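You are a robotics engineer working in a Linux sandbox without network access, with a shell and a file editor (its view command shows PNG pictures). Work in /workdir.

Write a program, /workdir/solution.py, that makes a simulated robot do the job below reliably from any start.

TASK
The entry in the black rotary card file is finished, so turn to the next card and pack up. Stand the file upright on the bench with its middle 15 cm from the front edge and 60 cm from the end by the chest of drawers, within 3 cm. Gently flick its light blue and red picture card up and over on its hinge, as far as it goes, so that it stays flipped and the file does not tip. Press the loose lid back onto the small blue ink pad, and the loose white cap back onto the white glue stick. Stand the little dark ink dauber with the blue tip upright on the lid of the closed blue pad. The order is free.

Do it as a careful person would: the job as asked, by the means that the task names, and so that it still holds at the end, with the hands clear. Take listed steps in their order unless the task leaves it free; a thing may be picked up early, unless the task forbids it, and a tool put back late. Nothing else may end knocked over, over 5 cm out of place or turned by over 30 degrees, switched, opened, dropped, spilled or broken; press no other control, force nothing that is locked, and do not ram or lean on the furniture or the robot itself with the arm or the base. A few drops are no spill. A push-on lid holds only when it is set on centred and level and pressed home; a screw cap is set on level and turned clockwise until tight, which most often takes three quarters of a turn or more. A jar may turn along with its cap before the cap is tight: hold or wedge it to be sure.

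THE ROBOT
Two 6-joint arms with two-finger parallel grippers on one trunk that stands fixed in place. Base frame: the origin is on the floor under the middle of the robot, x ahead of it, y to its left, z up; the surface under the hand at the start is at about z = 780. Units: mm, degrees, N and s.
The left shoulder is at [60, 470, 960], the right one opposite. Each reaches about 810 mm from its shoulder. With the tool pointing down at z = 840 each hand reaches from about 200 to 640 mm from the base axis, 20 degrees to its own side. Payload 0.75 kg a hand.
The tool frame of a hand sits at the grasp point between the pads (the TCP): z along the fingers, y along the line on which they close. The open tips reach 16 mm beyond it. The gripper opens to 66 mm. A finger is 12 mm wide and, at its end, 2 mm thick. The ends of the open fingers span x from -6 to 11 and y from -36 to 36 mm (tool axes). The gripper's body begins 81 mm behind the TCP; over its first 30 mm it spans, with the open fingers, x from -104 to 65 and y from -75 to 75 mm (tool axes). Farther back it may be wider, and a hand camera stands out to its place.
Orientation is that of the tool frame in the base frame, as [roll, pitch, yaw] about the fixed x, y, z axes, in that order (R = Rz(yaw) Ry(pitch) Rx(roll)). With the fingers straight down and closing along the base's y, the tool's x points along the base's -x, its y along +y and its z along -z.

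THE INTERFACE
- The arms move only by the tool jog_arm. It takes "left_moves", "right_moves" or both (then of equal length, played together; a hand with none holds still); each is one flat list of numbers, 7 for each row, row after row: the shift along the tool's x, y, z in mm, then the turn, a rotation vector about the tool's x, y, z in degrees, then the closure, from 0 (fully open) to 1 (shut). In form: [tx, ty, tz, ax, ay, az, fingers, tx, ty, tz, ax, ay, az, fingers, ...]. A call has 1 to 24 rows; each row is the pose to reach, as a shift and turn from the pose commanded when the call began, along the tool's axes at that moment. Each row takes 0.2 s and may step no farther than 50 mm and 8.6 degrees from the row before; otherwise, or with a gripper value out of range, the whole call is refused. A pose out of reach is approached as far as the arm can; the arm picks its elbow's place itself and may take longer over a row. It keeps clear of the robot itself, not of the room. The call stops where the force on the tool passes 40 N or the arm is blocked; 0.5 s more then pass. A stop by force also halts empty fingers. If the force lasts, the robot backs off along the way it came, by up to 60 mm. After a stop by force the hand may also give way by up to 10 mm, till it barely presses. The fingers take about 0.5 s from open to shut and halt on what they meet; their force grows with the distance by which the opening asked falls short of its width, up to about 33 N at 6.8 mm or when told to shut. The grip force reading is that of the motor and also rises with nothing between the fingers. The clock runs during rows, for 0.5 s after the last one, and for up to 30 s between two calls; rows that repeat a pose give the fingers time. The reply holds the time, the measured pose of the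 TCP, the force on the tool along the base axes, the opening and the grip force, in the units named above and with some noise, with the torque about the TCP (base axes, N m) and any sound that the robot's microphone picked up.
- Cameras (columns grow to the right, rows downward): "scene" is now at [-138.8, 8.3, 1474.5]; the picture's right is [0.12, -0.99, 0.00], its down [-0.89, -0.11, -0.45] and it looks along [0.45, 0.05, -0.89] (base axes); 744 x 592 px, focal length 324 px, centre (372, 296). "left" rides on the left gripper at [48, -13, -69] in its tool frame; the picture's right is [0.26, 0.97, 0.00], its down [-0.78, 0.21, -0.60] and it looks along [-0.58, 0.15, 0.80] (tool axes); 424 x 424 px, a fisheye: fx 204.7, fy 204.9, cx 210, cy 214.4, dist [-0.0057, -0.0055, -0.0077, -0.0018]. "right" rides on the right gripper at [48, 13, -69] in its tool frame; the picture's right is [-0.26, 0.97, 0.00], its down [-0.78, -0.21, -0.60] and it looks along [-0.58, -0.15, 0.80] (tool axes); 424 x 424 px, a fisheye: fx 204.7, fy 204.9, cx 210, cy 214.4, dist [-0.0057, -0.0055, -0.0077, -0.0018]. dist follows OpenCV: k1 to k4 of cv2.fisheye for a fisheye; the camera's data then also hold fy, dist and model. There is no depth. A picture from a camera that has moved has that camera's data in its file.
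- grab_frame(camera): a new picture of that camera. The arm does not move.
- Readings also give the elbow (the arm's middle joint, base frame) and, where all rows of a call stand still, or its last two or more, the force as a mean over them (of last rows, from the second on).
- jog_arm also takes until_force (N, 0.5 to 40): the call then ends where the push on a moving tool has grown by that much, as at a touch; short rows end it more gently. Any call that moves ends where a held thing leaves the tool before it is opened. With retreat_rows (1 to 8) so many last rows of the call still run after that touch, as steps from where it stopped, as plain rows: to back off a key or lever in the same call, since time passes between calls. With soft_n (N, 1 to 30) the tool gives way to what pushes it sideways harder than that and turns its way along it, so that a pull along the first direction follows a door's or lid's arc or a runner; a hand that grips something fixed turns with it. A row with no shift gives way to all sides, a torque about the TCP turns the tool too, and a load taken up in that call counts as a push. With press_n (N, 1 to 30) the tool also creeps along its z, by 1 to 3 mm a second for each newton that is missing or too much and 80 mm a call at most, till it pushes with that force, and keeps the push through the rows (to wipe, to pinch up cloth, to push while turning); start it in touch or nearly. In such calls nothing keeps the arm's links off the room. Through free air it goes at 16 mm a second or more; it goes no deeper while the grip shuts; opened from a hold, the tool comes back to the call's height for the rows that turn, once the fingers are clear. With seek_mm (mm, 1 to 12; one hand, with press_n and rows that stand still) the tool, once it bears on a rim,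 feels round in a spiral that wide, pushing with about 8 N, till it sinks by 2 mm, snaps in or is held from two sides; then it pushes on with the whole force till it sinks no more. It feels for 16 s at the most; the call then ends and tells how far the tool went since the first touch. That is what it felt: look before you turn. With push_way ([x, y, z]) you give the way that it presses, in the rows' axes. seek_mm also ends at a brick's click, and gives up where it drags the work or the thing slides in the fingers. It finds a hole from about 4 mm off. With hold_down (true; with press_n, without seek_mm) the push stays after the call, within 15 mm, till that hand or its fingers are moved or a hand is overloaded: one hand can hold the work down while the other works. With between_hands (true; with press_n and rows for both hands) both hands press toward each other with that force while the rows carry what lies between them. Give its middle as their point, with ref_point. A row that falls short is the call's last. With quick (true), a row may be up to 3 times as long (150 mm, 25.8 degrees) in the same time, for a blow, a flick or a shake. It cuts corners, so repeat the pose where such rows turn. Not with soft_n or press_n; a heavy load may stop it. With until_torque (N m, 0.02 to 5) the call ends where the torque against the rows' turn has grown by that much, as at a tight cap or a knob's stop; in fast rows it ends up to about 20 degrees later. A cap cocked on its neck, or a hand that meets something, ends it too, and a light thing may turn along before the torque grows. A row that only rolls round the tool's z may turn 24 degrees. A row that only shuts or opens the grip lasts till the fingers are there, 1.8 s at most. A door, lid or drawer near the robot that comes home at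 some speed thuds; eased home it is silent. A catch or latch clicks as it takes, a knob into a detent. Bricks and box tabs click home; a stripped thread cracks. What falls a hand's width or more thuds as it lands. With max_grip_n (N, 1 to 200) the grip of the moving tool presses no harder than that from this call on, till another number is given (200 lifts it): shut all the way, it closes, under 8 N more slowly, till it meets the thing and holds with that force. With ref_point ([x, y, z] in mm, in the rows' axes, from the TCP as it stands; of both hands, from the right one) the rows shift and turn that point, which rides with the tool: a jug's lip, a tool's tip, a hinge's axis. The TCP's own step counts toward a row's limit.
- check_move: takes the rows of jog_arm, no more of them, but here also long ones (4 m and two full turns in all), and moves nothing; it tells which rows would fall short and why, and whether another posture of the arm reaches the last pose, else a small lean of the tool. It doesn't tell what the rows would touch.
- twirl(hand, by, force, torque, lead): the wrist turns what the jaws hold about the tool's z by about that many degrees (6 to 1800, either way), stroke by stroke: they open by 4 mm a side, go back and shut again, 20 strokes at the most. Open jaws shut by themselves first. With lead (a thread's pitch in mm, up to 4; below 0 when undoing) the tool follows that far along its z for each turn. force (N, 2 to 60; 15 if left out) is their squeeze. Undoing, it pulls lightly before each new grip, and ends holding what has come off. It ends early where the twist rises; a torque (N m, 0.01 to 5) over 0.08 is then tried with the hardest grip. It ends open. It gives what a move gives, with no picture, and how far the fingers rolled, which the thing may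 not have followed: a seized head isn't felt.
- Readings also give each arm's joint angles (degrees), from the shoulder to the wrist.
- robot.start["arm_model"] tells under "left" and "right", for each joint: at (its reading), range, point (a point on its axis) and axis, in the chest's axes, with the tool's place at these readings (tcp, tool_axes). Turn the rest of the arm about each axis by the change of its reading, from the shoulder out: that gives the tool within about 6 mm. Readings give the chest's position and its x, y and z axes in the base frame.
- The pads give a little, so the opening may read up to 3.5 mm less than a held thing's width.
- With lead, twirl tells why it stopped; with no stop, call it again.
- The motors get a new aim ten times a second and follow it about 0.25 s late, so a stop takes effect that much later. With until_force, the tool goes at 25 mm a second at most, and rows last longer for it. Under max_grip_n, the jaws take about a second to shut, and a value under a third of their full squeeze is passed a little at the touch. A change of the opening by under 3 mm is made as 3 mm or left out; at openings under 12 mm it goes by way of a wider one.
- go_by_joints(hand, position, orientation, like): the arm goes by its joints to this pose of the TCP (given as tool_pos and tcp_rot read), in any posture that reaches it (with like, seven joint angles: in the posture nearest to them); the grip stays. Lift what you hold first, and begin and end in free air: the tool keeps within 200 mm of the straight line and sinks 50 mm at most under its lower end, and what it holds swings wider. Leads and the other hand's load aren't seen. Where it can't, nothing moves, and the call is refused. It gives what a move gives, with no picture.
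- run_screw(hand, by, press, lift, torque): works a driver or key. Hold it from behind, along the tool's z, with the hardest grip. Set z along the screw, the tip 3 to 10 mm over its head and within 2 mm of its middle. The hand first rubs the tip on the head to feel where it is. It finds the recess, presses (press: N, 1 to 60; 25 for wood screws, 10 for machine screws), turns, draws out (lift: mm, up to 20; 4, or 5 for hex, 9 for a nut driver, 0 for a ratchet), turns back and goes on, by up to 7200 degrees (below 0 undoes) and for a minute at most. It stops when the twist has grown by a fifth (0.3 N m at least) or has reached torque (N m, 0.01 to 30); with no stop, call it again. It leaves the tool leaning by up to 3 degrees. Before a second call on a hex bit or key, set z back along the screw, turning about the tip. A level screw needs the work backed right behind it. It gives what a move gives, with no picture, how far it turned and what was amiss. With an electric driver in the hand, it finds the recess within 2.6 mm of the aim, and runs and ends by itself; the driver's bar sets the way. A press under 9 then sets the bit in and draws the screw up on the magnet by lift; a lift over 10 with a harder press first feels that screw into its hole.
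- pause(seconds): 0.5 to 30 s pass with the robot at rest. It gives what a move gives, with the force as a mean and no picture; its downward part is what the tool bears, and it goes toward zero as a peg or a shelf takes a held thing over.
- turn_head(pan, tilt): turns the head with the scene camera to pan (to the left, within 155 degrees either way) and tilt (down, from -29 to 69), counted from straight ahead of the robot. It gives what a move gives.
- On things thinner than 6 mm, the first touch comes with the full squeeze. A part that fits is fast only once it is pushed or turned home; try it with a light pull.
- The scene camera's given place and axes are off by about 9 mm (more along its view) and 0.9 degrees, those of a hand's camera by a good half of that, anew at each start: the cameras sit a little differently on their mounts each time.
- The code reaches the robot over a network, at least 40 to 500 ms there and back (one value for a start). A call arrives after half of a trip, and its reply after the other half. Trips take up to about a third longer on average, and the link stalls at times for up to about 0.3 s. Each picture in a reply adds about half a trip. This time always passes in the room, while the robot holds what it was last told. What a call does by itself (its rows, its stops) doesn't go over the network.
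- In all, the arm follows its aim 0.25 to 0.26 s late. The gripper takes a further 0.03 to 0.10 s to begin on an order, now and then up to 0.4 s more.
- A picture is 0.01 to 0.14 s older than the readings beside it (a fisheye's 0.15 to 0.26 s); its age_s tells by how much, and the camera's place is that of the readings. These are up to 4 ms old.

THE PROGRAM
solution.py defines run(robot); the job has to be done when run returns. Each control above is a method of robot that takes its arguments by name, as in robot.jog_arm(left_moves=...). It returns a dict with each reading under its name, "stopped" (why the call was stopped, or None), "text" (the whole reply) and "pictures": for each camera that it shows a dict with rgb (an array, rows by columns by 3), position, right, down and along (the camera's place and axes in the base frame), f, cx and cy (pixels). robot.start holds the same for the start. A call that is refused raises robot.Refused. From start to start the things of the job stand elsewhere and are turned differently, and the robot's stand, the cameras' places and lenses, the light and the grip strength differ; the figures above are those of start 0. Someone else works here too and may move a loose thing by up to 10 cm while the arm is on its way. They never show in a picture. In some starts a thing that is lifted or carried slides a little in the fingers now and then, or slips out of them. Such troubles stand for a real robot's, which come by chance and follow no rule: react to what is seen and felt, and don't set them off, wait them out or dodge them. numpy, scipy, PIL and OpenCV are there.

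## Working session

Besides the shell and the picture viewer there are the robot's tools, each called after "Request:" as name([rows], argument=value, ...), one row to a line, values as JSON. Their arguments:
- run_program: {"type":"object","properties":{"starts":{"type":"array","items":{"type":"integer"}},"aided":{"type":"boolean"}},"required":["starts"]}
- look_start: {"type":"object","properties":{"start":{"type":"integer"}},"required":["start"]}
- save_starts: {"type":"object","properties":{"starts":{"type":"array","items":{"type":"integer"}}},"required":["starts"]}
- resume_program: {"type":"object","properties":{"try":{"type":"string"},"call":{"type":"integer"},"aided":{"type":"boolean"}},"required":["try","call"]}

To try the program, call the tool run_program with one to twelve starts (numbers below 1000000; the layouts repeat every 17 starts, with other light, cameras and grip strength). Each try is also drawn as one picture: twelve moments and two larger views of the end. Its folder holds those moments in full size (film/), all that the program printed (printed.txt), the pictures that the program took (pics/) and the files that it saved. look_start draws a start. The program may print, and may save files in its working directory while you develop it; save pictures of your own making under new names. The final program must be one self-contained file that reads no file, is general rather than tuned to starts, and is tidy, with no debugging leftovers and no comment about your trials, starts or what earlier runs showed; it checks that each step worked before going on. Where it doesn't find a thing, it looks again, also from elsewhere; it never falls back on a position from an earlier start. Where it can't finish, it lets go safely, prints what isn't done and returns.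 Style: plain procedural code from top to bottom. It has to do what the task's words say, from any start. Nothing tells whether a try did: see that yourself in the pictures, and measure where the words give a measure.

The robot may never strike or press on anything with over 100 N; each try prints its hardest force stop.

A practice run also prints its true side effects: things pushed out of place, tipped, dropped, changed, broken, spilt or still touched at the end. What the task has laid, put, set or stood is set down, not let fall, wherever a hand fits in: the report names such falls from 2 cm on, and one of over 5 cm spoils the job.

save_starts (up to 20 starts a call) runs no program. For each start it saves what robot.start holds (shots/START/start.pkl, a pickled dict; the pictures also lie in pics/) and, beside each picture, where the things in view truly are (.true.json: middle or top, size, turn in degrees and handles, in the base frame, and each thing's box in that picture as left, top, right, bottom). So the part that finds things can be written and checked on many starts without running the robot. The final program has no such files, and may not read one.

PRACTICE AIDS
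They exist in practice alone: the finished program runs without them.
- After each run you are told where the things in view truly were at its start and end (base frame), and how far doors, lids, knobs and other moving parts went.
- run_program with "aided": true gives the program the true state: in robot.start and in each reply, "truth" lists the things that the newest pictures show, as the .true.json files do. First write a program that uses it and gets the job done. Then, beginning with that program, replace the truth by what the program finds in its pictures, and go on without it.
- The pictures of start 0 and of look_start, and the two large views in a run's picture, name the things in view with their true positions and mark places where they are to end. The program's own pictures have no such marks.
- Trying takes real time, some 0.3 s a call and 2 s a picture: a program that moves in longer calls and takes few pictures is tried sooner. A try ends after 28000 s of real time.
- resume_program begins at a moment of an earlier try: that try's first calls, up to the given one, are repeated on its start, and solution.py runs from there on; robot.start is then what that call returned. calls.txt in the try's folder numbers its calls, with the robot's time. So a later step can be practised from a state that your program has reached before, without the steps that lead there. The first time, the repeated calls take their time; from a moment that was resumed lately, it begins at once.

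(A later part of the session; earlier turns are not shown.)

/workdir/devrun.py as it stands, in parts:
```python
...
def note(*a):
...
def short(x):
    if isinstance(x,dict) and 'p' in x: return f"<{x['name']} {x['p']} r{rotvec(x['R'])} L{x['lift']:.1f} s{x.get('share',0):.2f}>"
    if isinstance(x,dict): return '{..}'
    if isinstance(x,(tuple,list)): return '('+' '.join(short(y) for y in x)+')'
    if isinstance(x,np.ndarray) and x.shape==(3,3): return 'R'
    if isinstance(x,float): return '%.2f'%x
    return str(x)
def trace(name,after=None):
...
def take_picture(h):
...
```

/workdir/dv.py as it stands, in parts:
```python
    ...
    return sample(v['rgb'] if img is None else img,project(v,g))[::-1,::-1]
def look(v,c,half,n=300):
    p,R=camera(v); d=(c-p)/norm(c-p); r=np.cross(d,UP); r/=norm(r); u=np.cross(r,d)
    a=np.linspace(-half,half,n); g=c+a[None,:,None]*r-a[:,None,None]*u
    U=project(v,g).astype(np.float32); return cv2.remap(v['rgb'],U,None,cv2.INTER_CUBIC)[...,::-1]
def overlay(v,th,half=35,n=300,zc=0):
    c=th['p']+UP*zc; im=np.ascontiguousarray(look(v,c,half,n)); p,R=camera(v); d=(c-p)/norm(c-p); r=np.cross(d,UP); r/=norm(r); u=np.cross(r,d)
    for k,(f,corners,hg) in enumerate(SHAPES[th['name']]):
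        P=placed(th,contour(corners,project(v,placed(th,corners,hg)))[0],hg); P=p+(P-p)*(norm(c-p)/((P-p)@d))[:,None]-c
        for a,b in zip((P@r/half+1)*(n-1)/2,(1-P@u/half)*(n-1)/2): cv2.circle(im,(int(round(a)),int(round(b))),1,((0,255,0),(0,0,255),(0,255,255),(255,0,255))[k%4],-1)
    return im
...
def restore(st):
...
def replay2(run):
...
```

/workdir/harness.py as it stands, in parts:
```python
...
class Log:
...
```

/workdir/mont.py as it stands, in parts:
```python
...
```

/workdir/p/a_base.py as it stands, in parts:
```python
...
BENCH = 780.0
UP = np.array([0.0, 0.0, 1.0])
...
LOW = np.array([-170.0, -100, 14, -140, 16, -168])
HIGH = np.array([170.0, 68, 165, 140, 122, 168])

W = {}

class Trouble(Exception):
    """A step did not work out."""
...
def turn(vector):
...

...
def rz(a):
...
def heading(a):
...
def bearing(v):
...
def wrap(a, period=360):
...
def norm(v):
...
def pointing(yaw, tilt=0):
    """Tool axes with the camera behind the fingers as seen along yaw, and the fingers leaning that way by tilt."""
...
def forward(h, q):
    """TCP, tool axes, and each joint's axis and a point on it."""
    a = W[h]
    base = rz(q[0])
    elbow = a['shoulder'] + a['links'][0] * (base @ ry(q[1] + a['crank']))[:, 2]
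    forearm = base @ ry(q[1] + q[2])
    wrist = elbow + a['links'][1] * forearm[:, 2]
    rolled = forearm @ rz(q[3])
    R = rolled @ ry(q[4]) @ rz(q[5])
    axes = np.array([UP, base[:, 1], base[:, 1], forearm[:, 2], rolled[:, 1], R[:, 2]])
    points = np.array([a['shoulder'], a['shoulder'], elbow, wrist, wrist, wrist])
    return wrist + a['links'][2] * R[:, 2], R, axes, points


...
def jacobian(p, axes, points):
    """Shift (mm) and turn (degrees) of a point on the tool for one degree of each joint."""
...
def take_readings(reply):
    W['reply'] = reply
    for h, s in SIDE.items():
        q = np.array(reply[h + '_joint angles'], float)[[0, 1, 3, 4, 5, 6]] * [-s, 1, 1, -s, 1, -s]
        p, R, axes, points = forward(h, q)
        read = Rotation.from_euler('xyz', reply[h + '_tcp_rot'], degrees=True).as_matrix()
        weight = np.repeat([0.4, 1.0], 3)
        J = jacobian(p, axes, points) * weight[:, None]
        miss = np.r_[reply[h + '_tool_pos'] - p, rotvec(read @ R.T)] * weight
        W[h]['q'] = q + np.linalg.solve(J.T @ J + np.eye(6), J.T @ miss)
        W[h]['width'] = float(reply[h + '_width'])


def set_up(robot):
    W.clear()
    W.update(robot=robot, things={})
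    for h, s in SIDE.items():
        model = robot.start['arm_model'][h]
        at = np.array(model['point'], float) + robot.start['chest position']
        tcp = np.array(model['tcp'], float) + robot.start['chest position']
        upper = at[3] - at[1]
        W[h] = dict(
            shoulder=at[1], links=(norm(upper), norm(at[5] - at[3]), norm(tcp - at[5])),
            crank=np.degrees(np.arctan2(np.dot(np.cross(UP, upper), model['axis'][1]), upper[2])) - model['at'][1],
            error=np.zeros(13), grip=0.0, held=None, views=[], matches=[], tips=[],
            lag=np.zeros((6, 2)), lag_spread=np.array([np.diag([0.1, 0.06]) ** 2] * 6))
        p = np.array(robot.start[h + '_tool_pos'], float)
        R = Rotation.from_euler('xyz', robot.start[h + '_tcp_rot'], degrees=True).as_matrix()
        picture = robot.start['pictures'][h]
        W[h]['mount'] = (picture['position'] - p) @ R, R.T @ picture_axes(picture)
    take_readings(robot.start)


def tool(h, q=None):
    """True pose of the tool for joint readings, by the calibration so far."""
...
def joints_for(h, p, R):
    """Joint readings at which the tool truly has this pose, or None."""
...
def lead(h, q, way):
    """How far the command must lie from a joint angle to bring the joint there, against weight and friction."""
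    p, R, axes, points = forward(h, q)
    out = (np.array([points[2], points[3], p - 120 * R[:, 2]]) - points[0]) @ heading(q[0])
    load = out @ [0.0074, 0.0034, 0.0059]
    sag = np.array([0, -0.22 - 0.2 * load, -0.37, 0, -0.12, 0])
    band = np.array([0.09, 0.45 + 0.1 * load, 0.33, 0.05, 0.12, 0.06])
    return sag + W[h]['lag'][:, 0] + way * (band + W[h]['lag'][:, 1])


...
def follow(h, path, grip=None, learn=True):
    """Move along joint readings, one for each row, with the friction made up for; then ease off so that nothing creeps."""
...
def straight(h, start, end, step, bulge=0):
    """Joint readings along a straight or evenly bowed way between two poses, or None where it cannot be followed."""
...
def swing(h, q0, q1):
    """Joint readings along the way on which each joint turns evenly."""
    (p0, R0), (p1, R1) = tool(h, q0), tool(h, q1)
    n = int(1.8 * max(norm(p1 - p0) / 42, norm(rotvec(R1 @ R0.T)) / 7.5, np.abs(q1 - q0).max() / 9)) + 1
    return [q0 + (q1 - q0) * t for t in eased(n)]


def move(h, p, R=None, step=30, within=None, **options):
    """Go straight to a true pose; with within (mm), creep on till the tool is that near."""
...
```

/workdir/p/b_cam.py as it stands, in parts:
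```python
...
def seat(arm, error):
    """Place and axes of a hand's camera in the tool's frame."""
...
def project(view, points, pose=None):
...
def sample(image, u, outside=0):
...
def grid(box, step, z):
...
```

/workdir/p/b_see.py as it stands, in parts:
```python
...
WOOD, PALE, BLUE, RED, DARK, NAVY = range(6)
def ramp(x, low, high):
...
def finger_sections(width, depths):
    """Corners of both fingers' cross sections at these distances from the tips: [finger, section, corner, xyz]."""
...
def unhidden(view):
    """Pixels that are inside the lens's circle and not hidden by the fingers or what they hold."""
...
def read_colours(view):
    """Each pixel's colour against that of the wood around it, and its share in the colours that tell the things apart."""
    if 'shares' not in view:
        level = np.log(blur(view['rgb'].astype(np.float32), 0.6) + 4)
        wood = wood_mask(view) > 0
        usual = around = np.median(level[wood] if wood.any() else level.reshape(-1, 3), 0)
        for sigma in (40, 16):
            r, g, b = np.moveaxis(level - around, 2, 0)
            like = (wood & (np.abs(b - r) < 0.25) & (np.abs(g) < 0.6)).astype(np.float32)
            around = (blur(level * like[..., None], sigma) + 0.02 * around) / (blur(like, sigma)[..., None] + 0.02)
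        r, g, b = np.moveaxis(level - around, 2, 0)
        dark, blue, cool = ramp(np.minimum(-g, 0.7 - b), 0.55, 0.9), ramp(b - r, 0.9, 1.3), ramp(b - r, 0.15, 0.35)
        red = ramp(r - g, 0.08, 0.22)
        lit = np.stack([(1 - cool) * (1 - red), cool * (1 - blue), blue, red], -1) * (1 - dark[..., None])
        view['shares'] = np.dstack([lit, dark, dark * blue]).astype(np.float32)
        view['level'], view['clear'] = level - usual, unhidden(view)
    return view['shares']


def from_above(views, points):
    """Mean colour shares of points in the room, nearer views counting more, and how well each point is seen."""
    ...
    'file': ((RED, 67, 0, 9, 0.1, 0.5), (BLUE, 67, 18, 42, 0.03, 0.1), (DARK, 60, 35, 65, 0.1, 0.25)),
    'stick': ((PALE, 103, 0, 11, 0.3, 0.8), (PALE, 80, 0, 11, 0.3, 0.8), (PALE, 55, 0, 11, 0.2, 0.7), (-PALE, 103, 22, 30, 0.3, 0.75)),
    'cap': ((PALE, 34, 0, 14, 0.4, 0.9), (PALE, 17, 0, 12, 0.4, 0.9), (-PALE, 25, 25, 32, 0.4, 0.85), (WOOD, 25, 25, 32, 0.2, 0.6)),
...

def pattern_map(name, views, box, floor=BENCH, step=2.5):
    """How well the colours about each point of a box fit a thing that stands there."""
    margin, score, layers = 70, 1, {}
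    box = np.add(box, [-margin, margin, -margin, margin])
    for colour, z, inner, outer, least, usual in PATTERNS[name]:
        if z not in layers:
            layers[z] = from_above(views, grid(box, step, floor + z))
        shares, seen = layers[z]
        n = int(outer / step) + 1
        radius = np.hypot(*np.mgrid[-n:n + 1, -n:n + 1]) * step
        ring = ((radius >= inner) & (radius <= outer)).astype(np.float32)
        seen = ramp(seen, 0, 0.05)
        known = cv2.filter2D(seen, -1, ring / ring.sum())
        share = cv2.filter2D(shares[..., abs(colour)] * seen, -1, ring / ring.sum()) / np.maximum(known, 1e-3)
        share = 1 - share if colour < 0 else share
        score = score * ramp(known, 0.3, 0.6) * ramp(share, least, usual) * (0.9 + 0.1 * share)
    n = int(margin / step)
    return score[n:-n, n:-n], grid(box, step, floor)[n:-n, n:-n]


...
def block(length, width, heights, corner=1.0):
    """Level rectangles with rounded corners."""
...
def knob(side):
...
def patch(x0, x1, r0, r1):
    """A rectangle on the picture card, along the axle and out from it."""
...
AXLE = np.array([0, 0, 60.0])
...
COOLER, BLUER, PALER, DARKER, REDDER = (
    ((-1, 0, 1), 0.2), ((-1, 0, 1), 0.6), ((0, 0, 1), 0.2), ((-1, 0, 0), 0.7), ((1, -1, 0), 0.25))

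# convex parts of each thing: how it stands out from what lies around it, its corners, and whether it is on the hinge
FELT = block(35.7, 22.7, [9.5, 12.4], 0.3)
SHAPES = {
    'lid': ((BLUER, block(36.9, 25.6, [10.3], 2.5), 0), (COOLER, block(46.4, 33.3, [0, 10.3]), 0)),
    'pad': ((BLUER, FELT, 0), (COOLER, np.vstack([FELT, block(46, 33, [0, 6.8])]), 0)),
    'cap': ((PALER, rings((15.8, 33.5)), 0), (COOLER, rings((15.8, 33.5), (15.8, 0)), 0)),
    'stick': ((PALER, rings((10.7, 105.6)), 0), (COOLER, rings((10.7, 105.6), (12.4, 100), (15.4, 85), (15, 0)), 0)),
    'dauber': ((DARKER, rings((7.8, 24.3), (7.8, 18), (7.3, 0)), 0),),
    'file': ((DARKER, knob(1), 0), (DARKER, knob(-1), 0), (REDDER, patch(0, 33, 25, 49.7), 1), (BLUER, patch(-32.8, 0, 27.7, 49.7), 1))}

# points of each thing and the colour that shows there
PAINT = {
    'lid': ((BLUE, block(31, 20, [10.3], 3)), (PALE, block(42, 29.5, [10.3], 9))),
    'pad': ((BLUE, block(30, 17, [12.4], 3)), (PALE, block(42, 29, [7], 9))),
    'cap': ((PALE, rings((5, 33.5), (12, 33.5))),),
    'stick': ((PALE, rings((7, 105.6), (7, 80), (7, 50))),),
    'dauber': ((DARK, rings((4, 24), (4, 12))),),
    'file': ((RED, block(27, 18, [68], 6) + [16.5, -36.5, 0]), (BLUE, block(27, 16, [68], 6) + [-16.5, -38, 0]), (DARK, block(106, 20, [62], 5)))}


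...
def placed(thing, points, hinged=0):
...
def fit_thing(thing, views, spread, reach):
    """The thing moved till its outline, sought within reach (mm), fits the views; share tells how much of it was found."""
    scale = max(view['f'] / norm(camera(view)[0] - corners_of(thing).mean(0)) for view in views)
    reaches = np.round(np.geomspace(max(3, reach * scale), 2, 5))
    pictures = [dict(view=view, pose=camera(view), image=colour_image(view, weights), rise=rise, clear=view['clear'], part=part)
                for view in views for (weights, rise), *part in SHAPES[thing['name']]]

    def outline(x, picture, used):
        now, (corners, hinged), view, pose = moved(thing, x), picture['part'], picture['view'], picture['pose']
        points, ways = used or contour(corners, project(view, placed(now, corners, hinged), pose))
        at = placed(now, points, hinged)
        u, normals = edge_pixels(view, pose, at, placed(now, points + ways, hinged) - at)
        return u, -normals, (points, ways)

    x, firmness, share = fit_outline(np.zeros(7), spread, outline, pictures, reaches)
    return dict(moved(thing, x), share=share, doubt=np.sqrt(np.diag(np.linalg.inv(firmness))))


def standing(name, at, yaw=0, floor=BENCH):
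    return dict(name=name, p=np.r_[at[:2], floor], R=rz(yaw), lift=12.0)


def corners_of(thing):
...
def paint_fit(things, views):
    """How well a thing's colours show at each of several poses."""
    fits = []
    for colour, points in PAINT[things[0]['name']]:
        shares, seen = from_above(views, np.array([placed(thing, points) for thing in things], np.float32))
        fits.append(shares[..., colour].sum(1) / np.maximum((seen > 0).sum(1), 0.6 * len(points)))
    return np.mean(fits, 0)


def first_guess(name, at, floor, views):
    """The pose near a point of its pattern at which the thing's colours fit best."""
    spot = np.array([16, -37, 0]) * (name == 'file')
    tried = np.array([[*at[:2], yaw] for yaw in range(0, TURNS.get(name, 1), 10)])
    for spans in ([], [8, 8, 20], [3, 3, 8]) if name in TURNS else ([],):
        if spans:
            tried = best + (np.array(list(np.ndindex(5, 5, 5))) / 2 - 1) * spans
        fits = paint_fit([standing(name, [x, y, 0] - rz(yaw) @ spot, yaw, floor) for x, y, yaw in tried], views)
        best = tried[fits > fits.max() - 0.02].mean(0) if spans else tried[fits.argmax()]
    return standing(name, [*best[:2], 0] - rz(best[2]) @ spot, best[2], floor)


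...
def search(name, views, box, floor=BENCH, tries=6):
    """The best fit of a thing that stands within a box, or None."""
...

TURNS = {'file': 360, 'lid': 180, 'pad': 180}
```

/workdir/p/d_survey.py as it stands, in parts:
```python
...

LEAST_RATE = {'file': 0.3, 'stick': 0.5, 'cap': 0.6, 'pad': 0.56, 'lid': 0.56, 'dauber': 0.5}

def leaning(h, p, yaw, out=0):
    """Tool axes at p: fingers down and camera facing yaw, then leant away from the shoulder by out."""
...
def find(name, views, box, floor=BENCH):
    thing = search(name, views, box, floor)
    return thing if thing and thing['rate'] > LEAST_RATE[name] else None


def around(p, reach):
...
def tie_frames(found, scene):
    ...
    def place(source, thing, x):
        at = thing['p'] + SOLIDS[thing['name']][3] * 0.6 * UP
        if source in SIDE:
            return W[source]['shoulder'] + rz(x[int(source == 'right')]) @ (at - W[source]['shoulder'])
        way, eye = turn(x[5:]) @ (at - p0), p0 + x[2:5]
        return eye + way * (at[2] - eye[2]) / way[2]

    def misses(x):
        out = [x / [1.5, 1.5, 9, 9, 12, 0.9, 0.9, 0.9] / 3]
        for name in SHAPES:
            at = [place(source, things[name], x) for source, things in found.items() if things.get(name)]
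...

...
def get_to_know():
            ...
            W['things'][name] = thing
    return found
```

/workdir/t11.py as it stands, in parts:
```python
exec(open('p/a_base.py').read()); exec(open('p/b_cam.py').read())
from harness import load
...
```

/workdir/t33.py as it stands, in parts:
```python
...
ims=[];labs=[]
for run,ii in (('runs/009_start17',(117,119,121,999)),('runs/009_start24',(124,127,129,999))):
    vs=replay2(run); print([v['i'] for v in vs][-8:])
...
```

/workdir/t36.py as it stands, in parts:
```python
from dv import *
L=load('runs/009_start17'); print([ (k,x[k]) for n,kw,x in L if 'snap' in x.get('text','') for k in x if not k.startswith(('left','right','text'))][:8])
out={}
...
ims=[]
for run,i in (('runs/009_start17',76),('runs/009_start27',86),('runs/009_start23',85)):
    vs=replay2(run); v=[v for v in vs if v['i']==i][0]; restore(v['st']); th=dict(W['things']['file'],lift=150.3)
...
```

View /workdir/v/a.png

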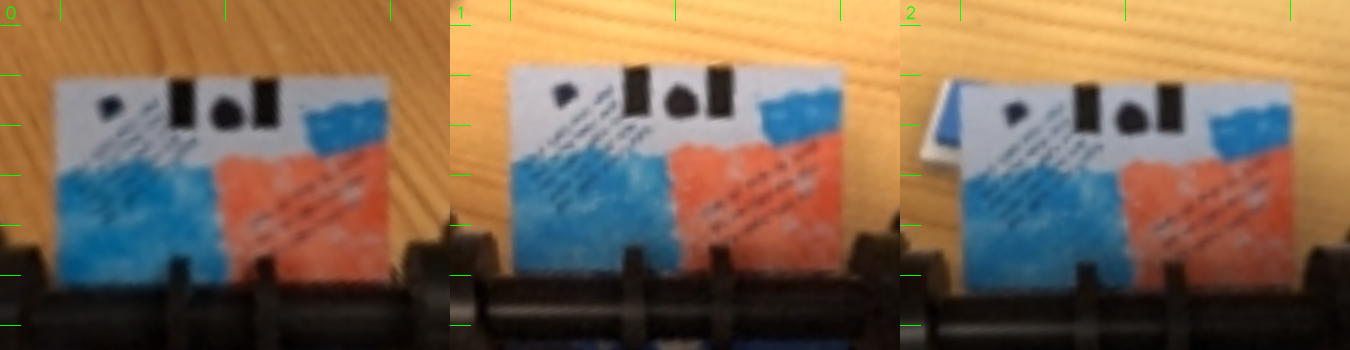

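```bash
cd /workdir && mkdir -p old && cp -r p old/p009 && python3 - <<'EOF'
import re
a=open('p/a_base.py').read()
a=a.replace("""HIGH = np.array([170.0, 68, 165, 140, 122, 168])
""","""HIGH = np.array([170.0, 68, 165, 140, 122, 168])
STIFFNESS = np.array([1200, 2250, 3500, 170, 650, 170.0])
""")
a=a.replace("""    W['reply'] = reply
""","""    W['reply'] = reply
    W['heard'] += str(reply.get('heard', ''))
""")
a=a.replace("W.update(robot=robot, things={})","W.update(robot=robot, things={}, heard='')")
a=a.replace("grip=0.0, held=None, views=[], matches","grip=0.0, held=None, load=0.0, matches")
a=a.replace("""    p, R, axes, points = forward(h, q)
    out = (np.array([points[2], points[3], p - 120 * R[:, 2]]) - points[0]) @ heading(q[0])
    load = out @ [0.0074, 0.0034, 0.0059]
    sag = np.array([0, -0.22 - 0.2 * load, -0.37, 0, -0.12, 0])
    band = np.array([0.09, 0.45 + 0.1 * load, 0.33, 0.05, 0.12, 0.06])
    return sag + W[h]['lag'][:, 0] + way * (band + W[h]['lag'][:, 1])
""","""    a = W[h]
    p, R, axes, points = forward(h, q)
    out = (np.array([points[2], points[3], p - 120 * R[:, 2]]) - points[0]) @ heading(q[0])
    moment = out @ [0.0074, 0.0034, 0.0059]
    sag = np.array([0, -0.22 - 0.2 * moment, -0.37, 0, -0.12, 0])
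    band = np.array([0.09, 0.45 + 0.1 * moment, 0.33, 0.05, 0.12, 0.06])
    levers = np.degrees(jacobian(p + R @ a['held']['p'] if a['held'] else p, axes, points)[2])
    return sag + a['load'] * levers / STIFFNESS + a['lag'][:, 0] + way * (band + a['lag'][:, 1])
""")
a=a.replace("against weight and friction.","against weight, load and friction.")
open('p/a_base.py','w').write(a)

b=open('p/b_see.py').read()
b=b.replace("thing['name']","thing['kind']").replace("things[0]['name']","things[0]['kind']")
b=b.replace("ramp(np.minimum(-g, 0.7 - b), 0.55, 0.9)","ramp(np.minimum(-g, 0.95 - b), 0.55, 0.85)")
b=b.replace("((-1, 0, 0), 0.7)","((-0.5, -0.5, 0), 0.65)")
b=b.replace("def pattern_map(name,","def pattern_map(kind,").replace("PATTERNS[name]","PATTERNS[kind]")
b=b.replace("""    'stick': ((PALE, 103""","""    'flipped': ((RED, 71, 0, 9, 0.1, 0.5), (BLUE, 71, 18, 42, 0.03, 0.1), (DARK, 60, 25, 55, 0.08, 0.2)),
    'stick': ((PALE, 103""")
b=b.replace("""    'file': ((DARKER, knob(1), 0), (DARKER, knob(-1), 0), (REDDER, patch(0, 33, 25, 49.7), 1), (BLUER, patch(-32.8, 0, 27.7, 49.7), 1))}
""","""    'file': (*KNOBS, (REDDER, patch(0, 33, 25, 49.7), 1), (BLUER, patch(-32.8, 0, 27.7, 49.7), 1)),
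    'flipped': (*KNOBS, (REDDER, patch(0, 33, 9.5, 33.5), 1), (BLUER, patch(-32.8, 0, 9.5, 31.5), 1))}
""")
b=b.replace("""FELT = block(35.7, 22.7, [9.5, 12.4], 0.3)
""","""FELT = block(35.7, 22.7, [9.5, 12.4], 0.3)
KNOBS = (DARKER, knob(1), 0), (DARKER, knob(-1), 0)
""")
b=b.replace("""(DARK, block(106, 20, [62], 5)))}
""","""(DARK, block(106, 20, [62], 5))),
    'flipped': ((RED, block(27, 15, [71], 6) + [16.5, 19.5, 0]), (BLUE, block(27, 13, [70], 6) + [-16.5, 18.5, 0]), (DARK, block(106, 20, [62], 5)))}

# the turn after which a thing looks the same again, the point that its pattern is centred on, and the card's lift
TURNS = {'file': 360, 'flipped': 360, 'lid': 180, 'pad': 180}
SPOTS = {'file': (16, -37, 0), 'flipped': (16, 19, 0)}
LIFTS = {'file': 12.3, 'flipped': 150.3}
""")
b=b.replace("""

TURNS = {'file': 360, 'lid': 180, 'pad': 180}""","")
b=b.replace("""def standing(name, at, yaw=0, floor=BENCH):
    return dict(name=name, p=np.r_[at[:2], floor], R=rz(yaw), lift=12.0)
""","""def standing(kind, at, yaw=0, floor=BENCH):
    return dict(kind=kind, p=np.r_[at[:2], floor], R=rz(yaw), lift=LIFTS.get(kind, 0), floor=floor)
""")
i=b.index('def first_guess')
head,tail=b[:i],b[i:]
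tail=tail.replace("spot = np.array([16, -37, 0]) * (name == 'file')","spot = SPOTS.get(kind, (0, 0, 0))")
tail=re.sub(r'\bname\b','kind',tail)
open('p/b_see.py','w').write(head+tail.rstrip()+'\n')
EOF
cat > p/c_plan.py <<'EOF'


# ---------------------------------------------------------------- keeping clear

BODY = np.vstack([grid([-104, 66, -75, 76], 18.75, -81).reshape(-1, 3),
                  block(170, 150, [-111, -160], 1) - [20, 0, 0], block(40, 60, [-60], 12) + [55, 0, 0]])

# upright boxes with round corners: half sizes without the corner, the corner's radius, and the height
SOLIDS = {'file': (42, 42, 15, 86), 'flipped': (42, 42, 15, 86), 'stick': (0, 0, 16, 106), 'cap': (0, 0, 16, 34),
          'dauber': (0, 0, 8, 25), 'pad': (22, 15.5, 1, 13), 'lid': (22, 15.5, 1, 11)}


def in_room(pose, held):
    """A thing that is given in the tool's frame, in the room's."""
    return dict(held, p=pose[0] + pose[1] @ held['p'], R=pose[1] @ held['R'])


def in_hand(pose, thing):
    return dict(thing, p=(thing['p'] - pose[0]) @ pose[1], R=pose[1].T @ thing['R'])


def tool_for(thing, held):
    """Pose of the tool that brings what it holds to the pose of thing."""
    R = thing['R'] @ held['R'].T
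    return thing['p'] - R @ held['p'], R


def yaw_of(thing):
    return bearing(thing['R'][:, 0])


def raised(pose, height):
    return pose[0] + height * UP, pose[1]


def hand_points(width, held=None):
    """Points on the gripper's body, its fingers and what they hold, in the tool's frame."""
    parts = [BODY, finger_sections(width, [0, 6, 12, 20, 30, 42, 55, 70, 85]).reshape(-1, 3)]
    if held:
        x, y, radius, height = SOLIDS[held['kind']]
        outline = block(2 * (x + radius), 2 * (y + radius), [0, height], radius)
        parts += [placed(held, outline + (np.roll(outline, 1, 0) - outline) * t) for t in (0, 0.25, 0.5, 0.75)]
    return np.vstack(parts)


def gaps(pose, points, ignore=()):
    """How far points of the hand stay from the bench, how far its body does, and how far they stay from each thing."""
    points = pose[0] + points @ pose[1].T
    found = [points[:, 2].min() - BENCH, points[:len(BODY), 2].min() - BENCH]
    for name, thing in W['things'].items():
        if name not in ignore:
            x, y, radius, height = SOLIDS[thing['kind']]
            d = (points - thing['p']) @ thing['R']
            side = np.maximum(np.abs(d[:, :2]) - [x, y], 0)
            side, top = np.hypot(side[:, 0], side[:, 1]) - radius, d[:, 2] - height
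            found.append((np.hypot(np.maximum(side, 0), np.maximum(top, 0)) + np.minimum(np.maximum(side, top), 0)).min())
    return np.array(found)


def strain(h, pose):
    """How awkward a pose is: friction reads as force where the arm is stretched, and the wrist has its limits."""
    p, R = pose
    reach = norm(p - W[h]['links'][2] * R[:, 2] - W[h]['shoulder'])
    q = joints_for(h, p, R) if reach < 584 else None
    if q is None or np.minimum(q + W[h]['error'][:6] - LOW, HIGH - q - W[h]['error'][:6]).min() < 2.5:
        return np.inf
    over = np.array([reach - 510, 34 - q[4], q[4] - 108, abs(q[5]) - 145, abs(q[3])]) / [35, 8, 8, 12, 70]
    return (np.maximum(over, 0) ** 2).sum()


def pose_cost(h, pose, points, ignore=()):
    """How awkward a pose is, and how near it brings the hand to other things."""
    cost = strain(h, pose)
    if np.isfinite(cost):
        room = gaps(pose, points, ignore)[1:].min()
        cost += (max(0, 25 - room) / 8) ** 2 if room > 4 else np.inf
    return cost


def route(h, start, end, points, step=40, ignore=()):
    """Legs of joint readings between two poses on which the hand and its load stay clear, as low as can be; or None."""
    ends = np.array([gaps(pose, points, ignore) for pose in (start, end)])
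    least = np.minimum(20, ends.min(0) - 3)

    def clear(path):
        return path and all((gaps(tool(h, q), points, ignore) > least).all() for q in path)

    def above(pose, height):
        inward = -heading(bearing(pose[0] - W[h]['shoulder']))
        for back in (0, 0.3, 0.6, 1):
            top = pose[0] + height * (UP + back * inward), pose[1]
            if height == 0 or (np.isfinite(strain(h, top)) and clear(straight(h, pose, top, step))):
                return top
        return None

    across = heading(bearing(end[0] - start[0]) + 90)
    for height in (0, 25, 50, 80, 115, 150, 190):
        rise = np.maximum(0, height - ends[:, 0])
        a, b = above(start, rise[0]), above(end, rise[1])
        if a is None or b is None or (height and not rise.any()):
            continue
        for bow in (0, 50, -50, 100, -100, None):
            path = swing(h, joints_for(h, *a), joints_for(h, *b)) if bow is None else straight(h, a, b, step, bow * across)
            if clear(path):
                legs = [rise[0] and straight(h, start, a, step), path, rise[1] and straight(h, b, end, step)]
                return [leg for leg in legs if leg]
    return None


def travel(h, pose, grip=None, step=40):
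    """Take the hand to a pose by a clear way."""
    a = W[h]
    width = max(a['width'], 0 if grip is None else 66 * (1 - grip))
    legs = route(h, tool(h), pose, hand_points(width, a['held']), step)
    if legs is None:
        raise Trouble('no clear way for the %s hand to %s' % (h, np.round(pose[0])))
    for leg in legs:
        follow(h, leg, grip)


def parking(h):
    return np.array([300, 450 * SIDE[h], BENCH + 300]), pointing(0)


def park(h):
    if norm(tool(h)[0] - parking(h)[0]) > 40:
        travel(h, parking(h))


def use(h):
    """Get the other hand out of the way."""
    park('left' if h == 'right' else 'right')
EOF
python3 - <<'EOF'
a=open('/workdir/p/a_base.py').read()
a=a.replace('''    """Joint readings along the way on which each joint turns evenly."""
''','''    """Joint readings along the way on which each joint turns evenly, or None where an end is out of reach."""
    if q0 is None or q1 is None:
        return None
''')
open('/workdir/p/a_base.py','w').write(a)
d=open('/workdir/p/d_survey.py').read()
d=d.replace("LEAST_RATE = {'file': 0.3, 'stick'","""# how each thing may look, and how well a fit of that kind must rate
KINDS = {'file': ('file', 'flipped'), 'stick': ('stick',), 'cap': ('cap',), 'pad': ('pad',), 'lid': ('lid',), 'dauber': ('dauber',)}
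LEAST_RATE = {'file': 0.3, 'flipped': 0.3, 'stick'""")
d=d.replace("""    thing = search(name, views, box, floor)
    return thing if thing and thing['rate'] > LEAST_RATE[name] else None
""","""    \"\"\"The thing as it stands within a box, or None.\"\"\"
    fits = [thing for kind in KINDS[name] if (thing := search(kind, views, box, floor)) and thing['rate'] > LEAST_RATE[kind]]
    return dict(max(fits, key=lambda thing: thing['rate']), name=name) if fits else None
""")
d=d.replace("SOLIDS[thing['name']]","SOLIDS[thing['kind']]").replace("for name in SHAPES","for name in KINDS").replace("    return found\n","")
open('/workdir/p/d_survey.py','w').write(d)
EOF
cat > p/e_hand.py <<'EOF'


# ---------------------------------------------------------------- looking at a thing from near

def viewpoint(h, thing, pose):
    """A pose near the given one from which the hand's camera sees the thing large and whole, or None."""
    a = W[h]
    width = a['width'] if a['held'] else 66
    points, corners = hand_points(width, a['held']), corners_of(thing)
    view = dict(a['view'], held=a['held'], width=width)
    clear, (at, axes) = unhidden(view), seat(a, a['error'][6:12])
    across = heading(bearing(pose[1][:, 1]))
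    rated = []
    for up in (25, 40, 60, 85):
        for ahead in (-50, -25, 0, 20, 40, 60, 85):
            for side in (0, -30, 30):
                p = pose[0] + up * UP + ahead * np.cross(across, UP) + side * across
                eye = p + pose[1] @ at
                d = eye - corners.mean(0)
                seen = sample(clear, project(view, corners, (eye, pose[1] @ axes))).mean()
                rated.append((seen ** 3 * (d[2] / norm(d)) / (norm(d) + 0.4 * norm(p - pose[0])), p))
    for _, p in sorted(rated, key=lambda r: -r[0]):
        if np.isfinite(strain(h, (p, pose[1]))) and gaps((p, pose[1]), points).min() > 14:
            return p, pose[1]
    return None


def missing(thing, view):
    """True if the view shows the thing's place, but not its colours there."""
    colour, points = PAINT[thing['kind']][0]
    shares, seen = from_above([view], placed(thing, points)[None].astype(np.float32))
    return (seen > 0.3).mean() > 0.4 and shares[seen > 0.3][:, colour].mean() < 0.2


def observe(h):
    """A picture from where the hand is. What it holds is measured in it, and things that have been moved are found again."""
    a = W[h]
    view = take_picture(h)
    if a['held']:
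        view['held'] = a['held']
    for name, thing in W['things'].items():
        if missing(thing, view):
            W['things'][name] = find(name, [view], around(thing['p'], 150), thing['floor']) or thing
    return view


def overlook(h, spot):
    """A pose from which the hand's camera sees the bench around a spot, or None."""
    p = np.r_[spot[:2], BENCH + 135]
    poses = [(p, leaning(h, p, yaw, out)) for yaw in range(0, 360, 30) for out in (0, 20, 35)]
    return viewpoint(h, standing('file', spot), min(poses, key=lambda pose: strain(h, pose) + abs(bearing(-pose[1][:, 0])) / 200))


def hunt(name):
    """Look for a thing from above: first where it was, then farther and farther off."""
    spots = grid(W['free'], 140, BENCH).reshape(-1, 3) + [60, 60, 0]
    known = W['things'].get(name)
    if known:
        spots = sorted([known['p'], *spots], key=lambda spot: norm(spot - known['p']))
    for spot in spots:
        h = min([h for h in SIDE if W[h]['held']] or SIDE, key=lambda h: norm(spot - W[h]['shoulder']))
        if pose := overlook(h, spot):
            use(h)
            travel(h, pose, None if W[h]['held'] else 0)
            view = observe(h)
            for floor in dict.fromkeys([known['floor'] if known else BENCH, BENCH]):
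                if thing := find(name, [view], around(spot, 160), floor):
                    W['things'][name] = thing
                    return
    raise Trouble('the %s was not found' % name)


def whereabouts(name):
    if name not in W['things']:
        hunt(name)
    return W['things'][name]


def look(h, name, pose):
    """Measure a thing from near the pose at which the hand is to work on it. True if it is where it was taken to be."""
    known = W['things'][name]
    pose = viewpoint(h, known, pose)
    if pose is None:
        raise Trouble('no place to look at the %s from' % name)
    use(h)
    travel(h, pose, None if W[h]['held'] else 0)
    view = observe(h)
    thing = (find(name, [view], around(W['things'][name]['p'], 55 if name == 'file' else 15), known['floor'])
             or find(name, [view], around(known['p'], 150), known['floor']))
    if thing is None:
        hunt(name)
        return False
    thing = fit_thing(thing, [view], [2, 2, 1.2, 0.01, 0.01, 2, 2], 1)
    spin = wrap(yaw_of(thing) - yaw_of(known), TURNS.get(thing['kind'], 1e-6))
    W['things'][name] = dict(thing, R=rz(yaw_of(known) + spin))
    return norm(thing['p'] - known['p']) < 12 and abs(spin) < 10 and thing['kind'] == known['kind']


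# ---------------------------------------------------------------- gripping, pressing and letting go

TIP = np.array([3, 0, 16.3])
FILE_WEIGHT = 3.5


def closure(width):
    return float(np.clip(1 - width / 66, 0, 1))


def with_tips(at, R):
    return at - R @ TIP, R


def set_fingers(h, grip, **options):
    """Open or shut the fingers while the arm holds still."""
    take_readings(W['robot'].jog_arm(**{h + '_moves': [0, 0, 0, 0, 0, 0, grip] * 4}, **options))
    W[h]['grip'] = grip


def take(h, name, pose, width, force, slack=9):
    """Go down round a thing of this width and grip it."""
    a, thing = W[h], W['things'][name]
    travel(h, raised(pose, 22), closure(width + 2 * slack))
    if missing(thing, observe(h)):
        raise Trouble('the %s has been moved' % name)
    move(h, *raised(pose, 10), step=15, within=1.2)
    move(h, *pose, step=8, within=1.2)
    set_fingers(h, 1, max_grip_n=force)
    if abs(a['width'] - width + 1.3) > 4:
        raise Trouble('the fingers did not close on the %s' % name)
    held = in_hand(tool(h), W['things'].pop(name))
    a['held'] = dict(held, width=a['width'])
    if name != 'file':
        held['p'][1] = 0
    observe(h)


def ease_off(h):
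    """Stop pushing or bearing, and stay."""
    W[h]['load'] = 0
    follow(h, [W[h]['q']], learn=False)


def let_go(h, floor=BENCH):
    """Open the fingers a little and draw them up; what they held now stands on this floor."""
    a = W[h]
    ease_off(h)
    if a['held']:
        thing = in_room(tool(h), a['held'])
        W['things'][thing['name']] = dict(thing, **standing(thing['kind'], thing['p'], yaw_of(thing), floor))
    a['held'] = None
    set_fingers(h, closure(a['width'] + 13))
    move(h, *raised(tool(h), 40), step=20)


def is_home():
    return W['heard'].rfind('snap') > W['heard'].rfind('pop')


def press(h, pose):
    """Push the tool down on a pose's plumb line with growing force, till something snaps home or the tool sinks too far."""
    a, trim = W[h], np.zeros(6)
    for force in np.arange(2, 24, 2.5):
        if is_home() or tool(h)[0][2] < pose[0][2] - 4 or W['reply'][h + '_force'][2] > 28:
            break
        q = joints_for(h, np.r_[pose[0][:2], tool(h)[0][2]], pose[1])
        p, _, axes, points = forward(h, q)
        way = np.linalg.solve(jacobian(p, axes, points), [0, 0, -1, 0, 0, 0])
        trim += 0.5 * (q - a['q'])
        a['load'] = -force
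        try:
            send(h, [q + trim + lead(h, q, np.clip(way / 0.02, -1, 1))] * 2, [a['grip']] * 2)
        except Trouble:
            break
    ease_off(h)


def set_down(h, pose, floor=BENCH):
    """Lower what the hand holds till it stands, and let go of it."""
    move(h, *raised(pose, 5), step=8, within=1.5)
    move(h, *raised(pose, -0.5), step=4, learn=False)
    let_go(h, floor)


def put_aside(h):
    """Stand what the hand holds on the nearest free place."""
    a = W[h]
    thing, points = in_room(tool(h), a['held']), hand_points(a['width'] + 14, a['held'])
    spots = grid(W['free'], 25, BENCH).reshape(-1, 3)[::-1] + [25, 0, 0]
    poses = [(norm(spot - thing['p']) / 40, tool_for(standing(thing['kind'], spot, yaw_of(thing)), a['held'])) for spot in spots]
    pose = min(poses, key=lambda option: option[0] + pose_cost(h, option[1], points))[1]
    travel(h, raised(pose, 14), step=20)
    set_down(h, pose)


def recover(h):
    """After a step has failed: empty the hand safely and draw it up."""
    a = W[h]
    if a['held'] and abs(a['width'] - a['held']['width']) < 4:
        put_aside(h)
    elif a['held'] or tool(h)[0][2] < BENCH + 150:
        let_go(h)
EOF
cat > p/f_jobs.py <<'EOF'


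# ---------------------------------------------------------------- the card file

def knob_grip(file, side, flip, tilt):
    """Pose of the tool with one finger outside a knob and one inside the hub next to it."""
    R = pointing(yaw_of(file) + 90 + 180 * flip, tilt)
    return with_tips(placed(file, AXLE + [side * 46, 0, 0]) - 8.5 * R[:, 2], R)


def flick_pose(file, flip, slope, radius, lift):
    """Pose of the open hand with its lower fingertip at a radius and angle from the axle, pointing at the file from the front."""
    along, back = file['R'][:, 0] * (-1) ** flip, file['R'][:, 1]
    z = np.cos(np.radians(slope)) * back - np.sin(np.radians(slope)) * UP
    R = np.column_stack([along, np.cross(z, along), z])
    tip = TIP + [0, -34 * np.sign(R[2, 1]), 0]
    return placed(dict(file, lift=lift), np.array([0, -radius, 0.0]), 1) - R @ tip, R


def plan_flick(file):
    points = hand_points(66)
    return min((sum(pose_cost(h, flick_pose(file, flip, slope, radius, lift), points, ['file'])
                    for radius, lift in ((70, 10), (45, 80), (45, 140))) / 2 + ((slope - 36) / 8) ** 2, h, flip, slope)
               for h in SIDE for flip in (0, 1) for slope in (28, 36, 44))


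def file_at_goal(yaw):
    return standing('file', W['goal'] + 7 * heading(yaw + 90), yaw)


def at_goal(file):
    return norm(file['p'] - file_at_goal(yaw_of(file))['p']) < 14


def plan_carry(file):
    """The hand and grip that carry the file best, and the turn at which it can then be flicked."""
    points, plans = hand_points(36), []
    ends = [(plan_flick(file_at_goal(yaw))[0], yaw) for yaw in range(0, 360, 15)]
    for h in SIDE:
        for grip in ((side, flip, tilt) for side in (-1, 1) for flip in (0, 1) for tilt in (0, -15, 15, -30, 30)):
            start = knob_grip(file, *grip)
            taking, loaded = pose_cost(h, start, points, ['file']) + (grip[2] / 25) ** 2, hand_points(36, in_hand(start, file))
            for flicking, yaw in ends:
                if np.isfinite(cost := taking + flicking + (wrap(yaw - yaw_of(file)) / 150) ** 2):
                    plans.append((cost + pose_cost(h, knob_grip(file_at_goal(yaw), *grip), loaded, ['file']), h, grip, yaw))
    for cost, h, grip, yaw in sorted(plans)[:40]:
        start, end = knob_grip(file, *grip), knob_grip(file_at_goal(yaw), *grip)
        if np.isfinite(cost) and route(h, raised(start, 14), raised(end, 14), hand_points(20, in_hand(start, file)), ignore=['file']):
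            return cost, h, grip, yaw
    raise Trouble('no way to carry the file')


def carry_file():
    for _ in range(3):
        _, h, grip, yaw = plan_carry(whereabouts('file'))
        if look(h, 'file', knob_grip(W['things']['file'], *grip)):
            break
    else:
        raise Trouble('the file does not stay in one place')
    if not at_goal(W['things']['file']):
        take(h, 'file', knob_grip(W['things']['file'], *grip), 21, 200, 7)
        W[h]['load'] = FILE_WEIGHT
        move(h, *raised(tool(h), 14), step=8, within=4)
        observe(h)
        travel(h, raised(tool_for(file_at_goal(yaw), W[h]['held']), 14), step=20)
        observe(h)
        set_down(h, tool_for(file_at_goal(yaw), W[h]['held']))
        look(h, 'file', knob_grip(W['things']['file'], *grip))
    if not at_goal(W['things']['file']):
        raise Trouble('the file is not at its place')


def flick_card():
    for _ in range(3):
        cost, h, flip, slope = plan_flick(whereabouts('file'))
        if not np.isfinite(cost):
            raise Trouble('no way to reach the card')
        if look(h, 'file', flick_pose(W['things']['file'], flip, slope, 60, 30)):
            break
    else:
        raise Trouble('the file does not stay in one place')
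    file = W['things']['file']
    if file['kind'] == 'file':
        travel(h, flick_pose(file, flip, slope, 70, 10), 0)
        move(h, *flick_pose(file, flip, slope, 58, 8), step=8, within=1)
        file = fit_thing(file, [observe(h)], [1, 1, 1, 0.01, 0.01, 1, 1.5], 3)
        if file['share'] < 0.25:
            raise Trouble('the file has been moved')
        under = min(file['lift'], 11) - 3.5
        for radius in (54, 45):
            move(h, *flick_pose(file, flip, slope, radius, under), step=4, within=0.8)
        arc = np.linspace(under, 140, 34)[1:]
        follow(h, [joints_for(h, *flick_pose(file, flip, slope, np.interp(lift, [25, 90], [44, 38]), lift)) for lift in arc])
        move(h, *flick_pose(file, flip, slope, 36, 157), step=4, learn=False)
        move(h, *raised(tool(h), 45))
        W['things']['file'] = dict(file, kind='flipped', lift=LIFTS['flipped'])
        look(h, 'file', flick_pose(file, flip, slope, 60, 100))
    if W['things']['file']['kind'] != 'flipped':
        raise Trouble('the card did not stay flipped')


# ---------------------------------------------------------------- lid, cap and dauber

# what it goes on, the height of its foot on that, how far it is lowered over that, and the height of the fingertips on it
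STACKS = {'lid': ('pad', 8, 5, 2.5), 'cap': ('stick', 88.5, 17.5, 18), 'dauber': ('lid', 10.5, 0, 7)}


def side_grip(thing, yaw, tilt):
    """Pose of the tool with the fingers on both sides of a small thing, and its width between them."""
    height = STACKS[thing['name']][3] + 5 * abs(np.sin(np.radians(tilt)))
    width = {'lid': 46.4 if yaw % 180 else 33.3, 'cap': 31.4, 'dauber': 17}[thing['name']]
    return with_tips(thing['p'] + height * UP, pointing(yaw_of(thing) + yaw, tilt)), width


def seated(name, yaw):
    base, height = W['things'][STACKS[name][0]], STACKS[name][1]
    return standing(name, base['p'], yaw_of(base) + yaw, base['p'][2] + height)


def plan_seat(h, held, width, roll=None):
    """The cost of the best way to turn the held thing on its base, and that turn."""
    name, points, plans = held['name'], hand_points(width + 14), [(np.inf, 0)]
    for yaw in range(0, 360, 180 if name == 'lid' else 15):
        pose = tool_for(seated(name, yaw), held)
        if np.isfinite(cost := pose_cost(h, pose, points, [name, STACKS[name][0]]) + strain(h, raised(pose, 25))):
            plans.append((cost + (0 if roll is None else (joints_for(h, *pose)[5] - roll) / 120) ** 2, yaw))
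    return min(plans)


def plan_stack(thing):
    """The hand and grip that bring a thing best from where it stands onto its base."""
    name, plans = thing['name'], [(np.inf, 'left', 0, 0)]
    for h in SIDE:
        for tilt in (0, 12, -12, 24, -24, 34, -34, 42):
            ends = {}
            for yaw in range(0, 360, 90 if name == 'lid' else 15):
                pose, width = side_grip(thing, yaw, tilt)
                cost = pose_cost(h, pose, hand_points(width + 18), [name]) + (tilt / 20) ** 2 + 0.5 * (width > 40)
                if np.isfinite(cost):
                    key = yaw if name == 'lid' else 0
                    if key not in ends:
                        ends[key] = plan_seat(h, in_hand(pose, thing), width)[0]
                    plans.append((cost + ends[key] + (joints_for(h, *pose)[5] / 200) ** 2, h, yaw, tilt))
    return min(plans)


def pick_up(name):
    for _ in range(3):
        whereabouts(STACKS[name][0])
        cost, h, yaw, tilt = plan_stack(whereabouts(name))
        if not np.isfinite(cost):
            raise Trouble('no way to bring the %s to the %s' % (name, STACKS[name][0]))
        if look(h, name, side_grip(W['things'][name], yaw, tilt)[0]):
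            take(h, name, *side_grip(W['things'][name], yaw, tilt), 15 if name == 'dauber' else 200)
            move(h, *raised(tool(h), 15), step=12)
            observe(h)
            return h
    raise Trouble('the %s does not stay in one place' % name)


def bring_over(h, name):
    """Carry the held thing to just above its base; gives the tool's pose that seats it."""
    a, (base, _, depth, _) = W[h], STACKS[name]
    for _ in range(4):
        cost, yaw = plan_seat(h, a['held'], a['width'], a['q'][5])
        if not np.isfinite(cost):
            raise Trouble("the %s is out of this hand's reach" % base)
        if look(h, base, raised(tool_for(seated(name, yaw), a['held']), depth)):
            known = W['things'][base]
            travel(h, raised(tool_for(seated(name, yaw), a['held']), depth + 14), step=20)
            if not missing(known, observe(h)):
                return tool_for(seated(name, yaw), a['held'])
    raise Trouble('the %s does not stay in one place' % base)


def close(name):
    """Press the lid or the cap home."""
    base, height, depth, _ = STACKS[name]
    h = pick_up(name)
    for _ in range(3):
        end = bring_over(h, name)
        W['heard'] = ''
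        move(h, *raised(end, depth + 4), step=8, within=0.8)
        take_picture(h)
        for left in np.linspace(depth, 0, 3 if depth < 10 else 4)[1:]:
            move(h, *raised(end, left), step=4, learn=False)
            if is_home() or tool(h)[0][2] > end[0][2] + left + 5:
                break
        else:
            press(h, end)
        if is_home():
            break
        move(h, *raised(end, depth + 14), step=8)
    else:
        raise Trouble('the %s does not snap on' % name)
    known = W['things'].pop(base)
    let_go(h, BENCH + height)
    if not (look(h, name, end) and is_home()):
        W['things'][base] = known
        raise Trouble('the %s did not stay on' % name)


def stand_dauber():
    h = pick_up('dauber')
    end = bring_over(h, 'dauber')
    lid = W['things']['lid']
    set_down(h, end, lid['floor'] + STACKS['dauber'][1])
    if not look(h, 'dauber', end) or norm((W['things']['dauber']['p'] - lid['p'])[:2]) > 8:
        raise Trouble('the dauber does not stand on the lid')


# ---------------------------------------------------------------- the job

STEPS = {'file': (carry_file, 'the file is not at its place'),
         'card': (flick_card, 'the card is not flipped'),
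         'cap': (lambda: close('cap'), 'the cap is not on the glue stick'),
         'lid': (lambda: close('lid'), 'the lid is not on the ink pad'),
         'dauber': (stand_dauber, 'the dauber does not stand on the lid')}


def attempt(action, *arguments):
    """Do something; True if it worked."""
    try:
        action(*arguments)
    except (Trouble, W['robot'].Refused) as trouble:
        print('Setback:', trouble)
        return False
    return True


def run(robot):
    set_up(robot)
    failures = dict.fromkeys(STEPS, 0)
    get_to_know()
    while ready := [step for step, count in failures.items() if count < 4 and not (step == 'dauber' and 'lid' in failures)]:
        step = min(ready, key=lambda step: failures[step] // 2)
        if attempt(STEPS[step][0]):
            del failures[step]
        else:
            failures[step] += 1
            for h in SIDE:
                attempt(recover, h)
    for h in SIDE:
        attempt(park, h)
    print('Not done: ' + '; '.join(STEPS[step][1] for step in failures) if failures else 'All done.')
EOF
cat > solution.py <<'EOF'
exec(open('/workdir/devrun.py').read())
EOF
cat >> devrun.py <<'EOF'
trace('plan_carry'); trace('plan_stack'); trace('look',lambda h,n,p:short(W['things'].get(n))); trace('take',lambda h,*a:W[h]['width']); trace('let_go'); trace('hunt'); trace('recover')
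_send=send
def send(h,c,g,**k):
    try: _send(h,c,g,**k)
    finally:
        r=W['reply']
        if r.get('heard') or r['stopped'] or sys._getframe(1).f_code.co_name=='press': note('  ',sys._getframe(1).f_code.co_name,tool(h)[0],np.array(r[h+'_force']),r[h+'_width'],r.get('heard'),r['stopped'])
_att=attempt
def attempt(action,*a):
    def act(*a):
        try: action(*a)
        except Trouble as t: note('TROUBLE',t); raise
        except Exception: note(traceback.format_exc()[-900:]); raise Trouble('BUG')
    return _att(act,*a)
_su=set_up
def set_up(robot): _su(Log(robot))
EOF
sed -i "s/<{x\['name'\]} /<{x['kind']} /" devrun.py
sed -i "s/SHAPES\[th\['name'\]\]/SHAPES[th['kind']]/g; s/^def look(v,c/def crop(v,c/; s/np.ascontiguousarray(look(/np.ascontiguousarray(crop(/" dv.py
cat > t37.py <<'EOF'
from dv import *
import json
# offline: check the new finder on recorded looks
for run,items in (('runs/009_start17',((106,'dauber',0),(76,'file',0),(57,'file',0),(103,'lid',8))),('runs/009_start24',((110,'dauber',0),(74,'file',0),(107,'lid',8))),('runs/009_start23',((134,'lid',8),(136,'lid',8),(85,'file',0),(125,'dauber',0))),('runs/009_start27',((86,'file',0),))):
    vs=replay2(run)
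    for i,n,fl in items:
        v=[v for v in vs if v['i']==i][0]; restore(v['st'])
        for h in SIDE:
            if W[h]['held']: W[h]['held']['kind']=W[h]['held']['name']; v['held']=W[h]['held']
        k=W['things'][n]; t=time.time()
        for kind in KINDS[n]:
            th=search(kind,[v],around(k['p'],55 if n=='file' else 15),BENCH+fl)
            print(run[-2:],i,kind,k['p'],th and (th['p'],round(yaw_of(th),1),round(th['lift'],1),round(th['share'],2),round(th['rate'],2)),round(time.time()-t,1))
EOF
python3 t37.py
```

```text
17 106 dauber [ 390.08  367.69  779.95] (array([ 389.97,  368.30,  780.10]), np.float64(0.1), np.float64(0.0), np.float64(0.79), np.float64(0.75)) 0.1
17 76 file [ 372.02   48.58  781.05] (array([ 387.68,   41.56,  780.00]), np.float64(-128.7), np.float64(12.6), np.float64(0.18), np.float64(0.11)) 0.2
17 76 flipped [ 372.02   48.58  781.05] (array([ 371.70,   47.44,  780.22]), np.float64(151.3), np.float64(150.1), np.float64(0.54), np.float64(0.52)) 0.4
17 57 file [ 372.11   43.76  782.09] (array([ 371.98,   47.64,  780.21]), np.float64(150.1), np.float64(9.2), np.float64(0.53), np.float64(0.52)) 0.3
17 57 flipped [ 372.11   43.76  782.09] None 0.3
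17 103 lid [ 523.83  217.31  785.22] (array([ 523.47,  217.64,  788.10]), np.float64(84.4), np.float64(0.0), np.float64(0.64), np.float64(0.54)) 0.1
24 110 dauber [ 436.82  373.43  779.94] (array([ 436.81,  373.75,  780.10]), np.float64(-0.1), np.float64(0.0), np.float64(1.0), np.float64(0.91)) 0.1
24 74 file [ 385.17  103.06  780.29] (array([ 435.64,  133.76,  780.00]), np.float64(-58.5), np.float64(12.0), np.float64(0.29), np.float64(0.14)) 0.2
24 74 flipped [ 385.17  103.06  780.29] (array([ 383.38,  101.63,  780.08]), np.float64(-58.2), np.float64(149.7), np.float64(0.52), np.float64(0.41)) 0.3
24 107 lid [ 512.20  204.20  787.05] (array([ 512.35,  205.05,  788.20]), np.float64(61.3), np.float64(0.0), np.float64(0.87), np.float64(0.77)) 0.2
23 134 lid [ 470.10  116.93  788.82] (array([ 470.04,  117.34,  788.13]), np.float64(94.7), np.float64(0.0), np.float64(1.0), np.float64(0.89)) 0.1
23 136 lid [ 470.22  112.38  777.33] (array([ 470.14,  117.33,  788.21]), np.float64(94.5), np.float64(0.0), np.float64(0.94), np.float64(0.84)) 0.2
23 85 file [ 384.37   58.99  780.27] (array([ 442.68,   77.66,  779.98]), np.float64(-71.0), np.float64(11.7), np.float64(0.27), np.float64(0.15)) 0.2
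23 85 flipped [ 384.37   58.99  780.27] (array([ 383.41,   57.96,  779.99]), np.float64(-74.7), np.float64(150.3), np.float64(0.53), np.float64(0.45)) 0.3
23 125 dauber [ 410.89  277.78  780.12] (array([ 411.77,  277.53,  780.05]), np.float64(-0.0), np.float64(0.0), np.float64(0.9), np.float64(0.9)) 0.1
27 86 file [ 381.99   49.17  781.03] None 0.1
27 86 flipped [ 381.99   49.17  781.03] (array([ 385.26,   49.79,  780.04]), np.float64(-74.1), np.float64(149.3), np.float64(0.57), np.float64(0.5)) 0.3
```

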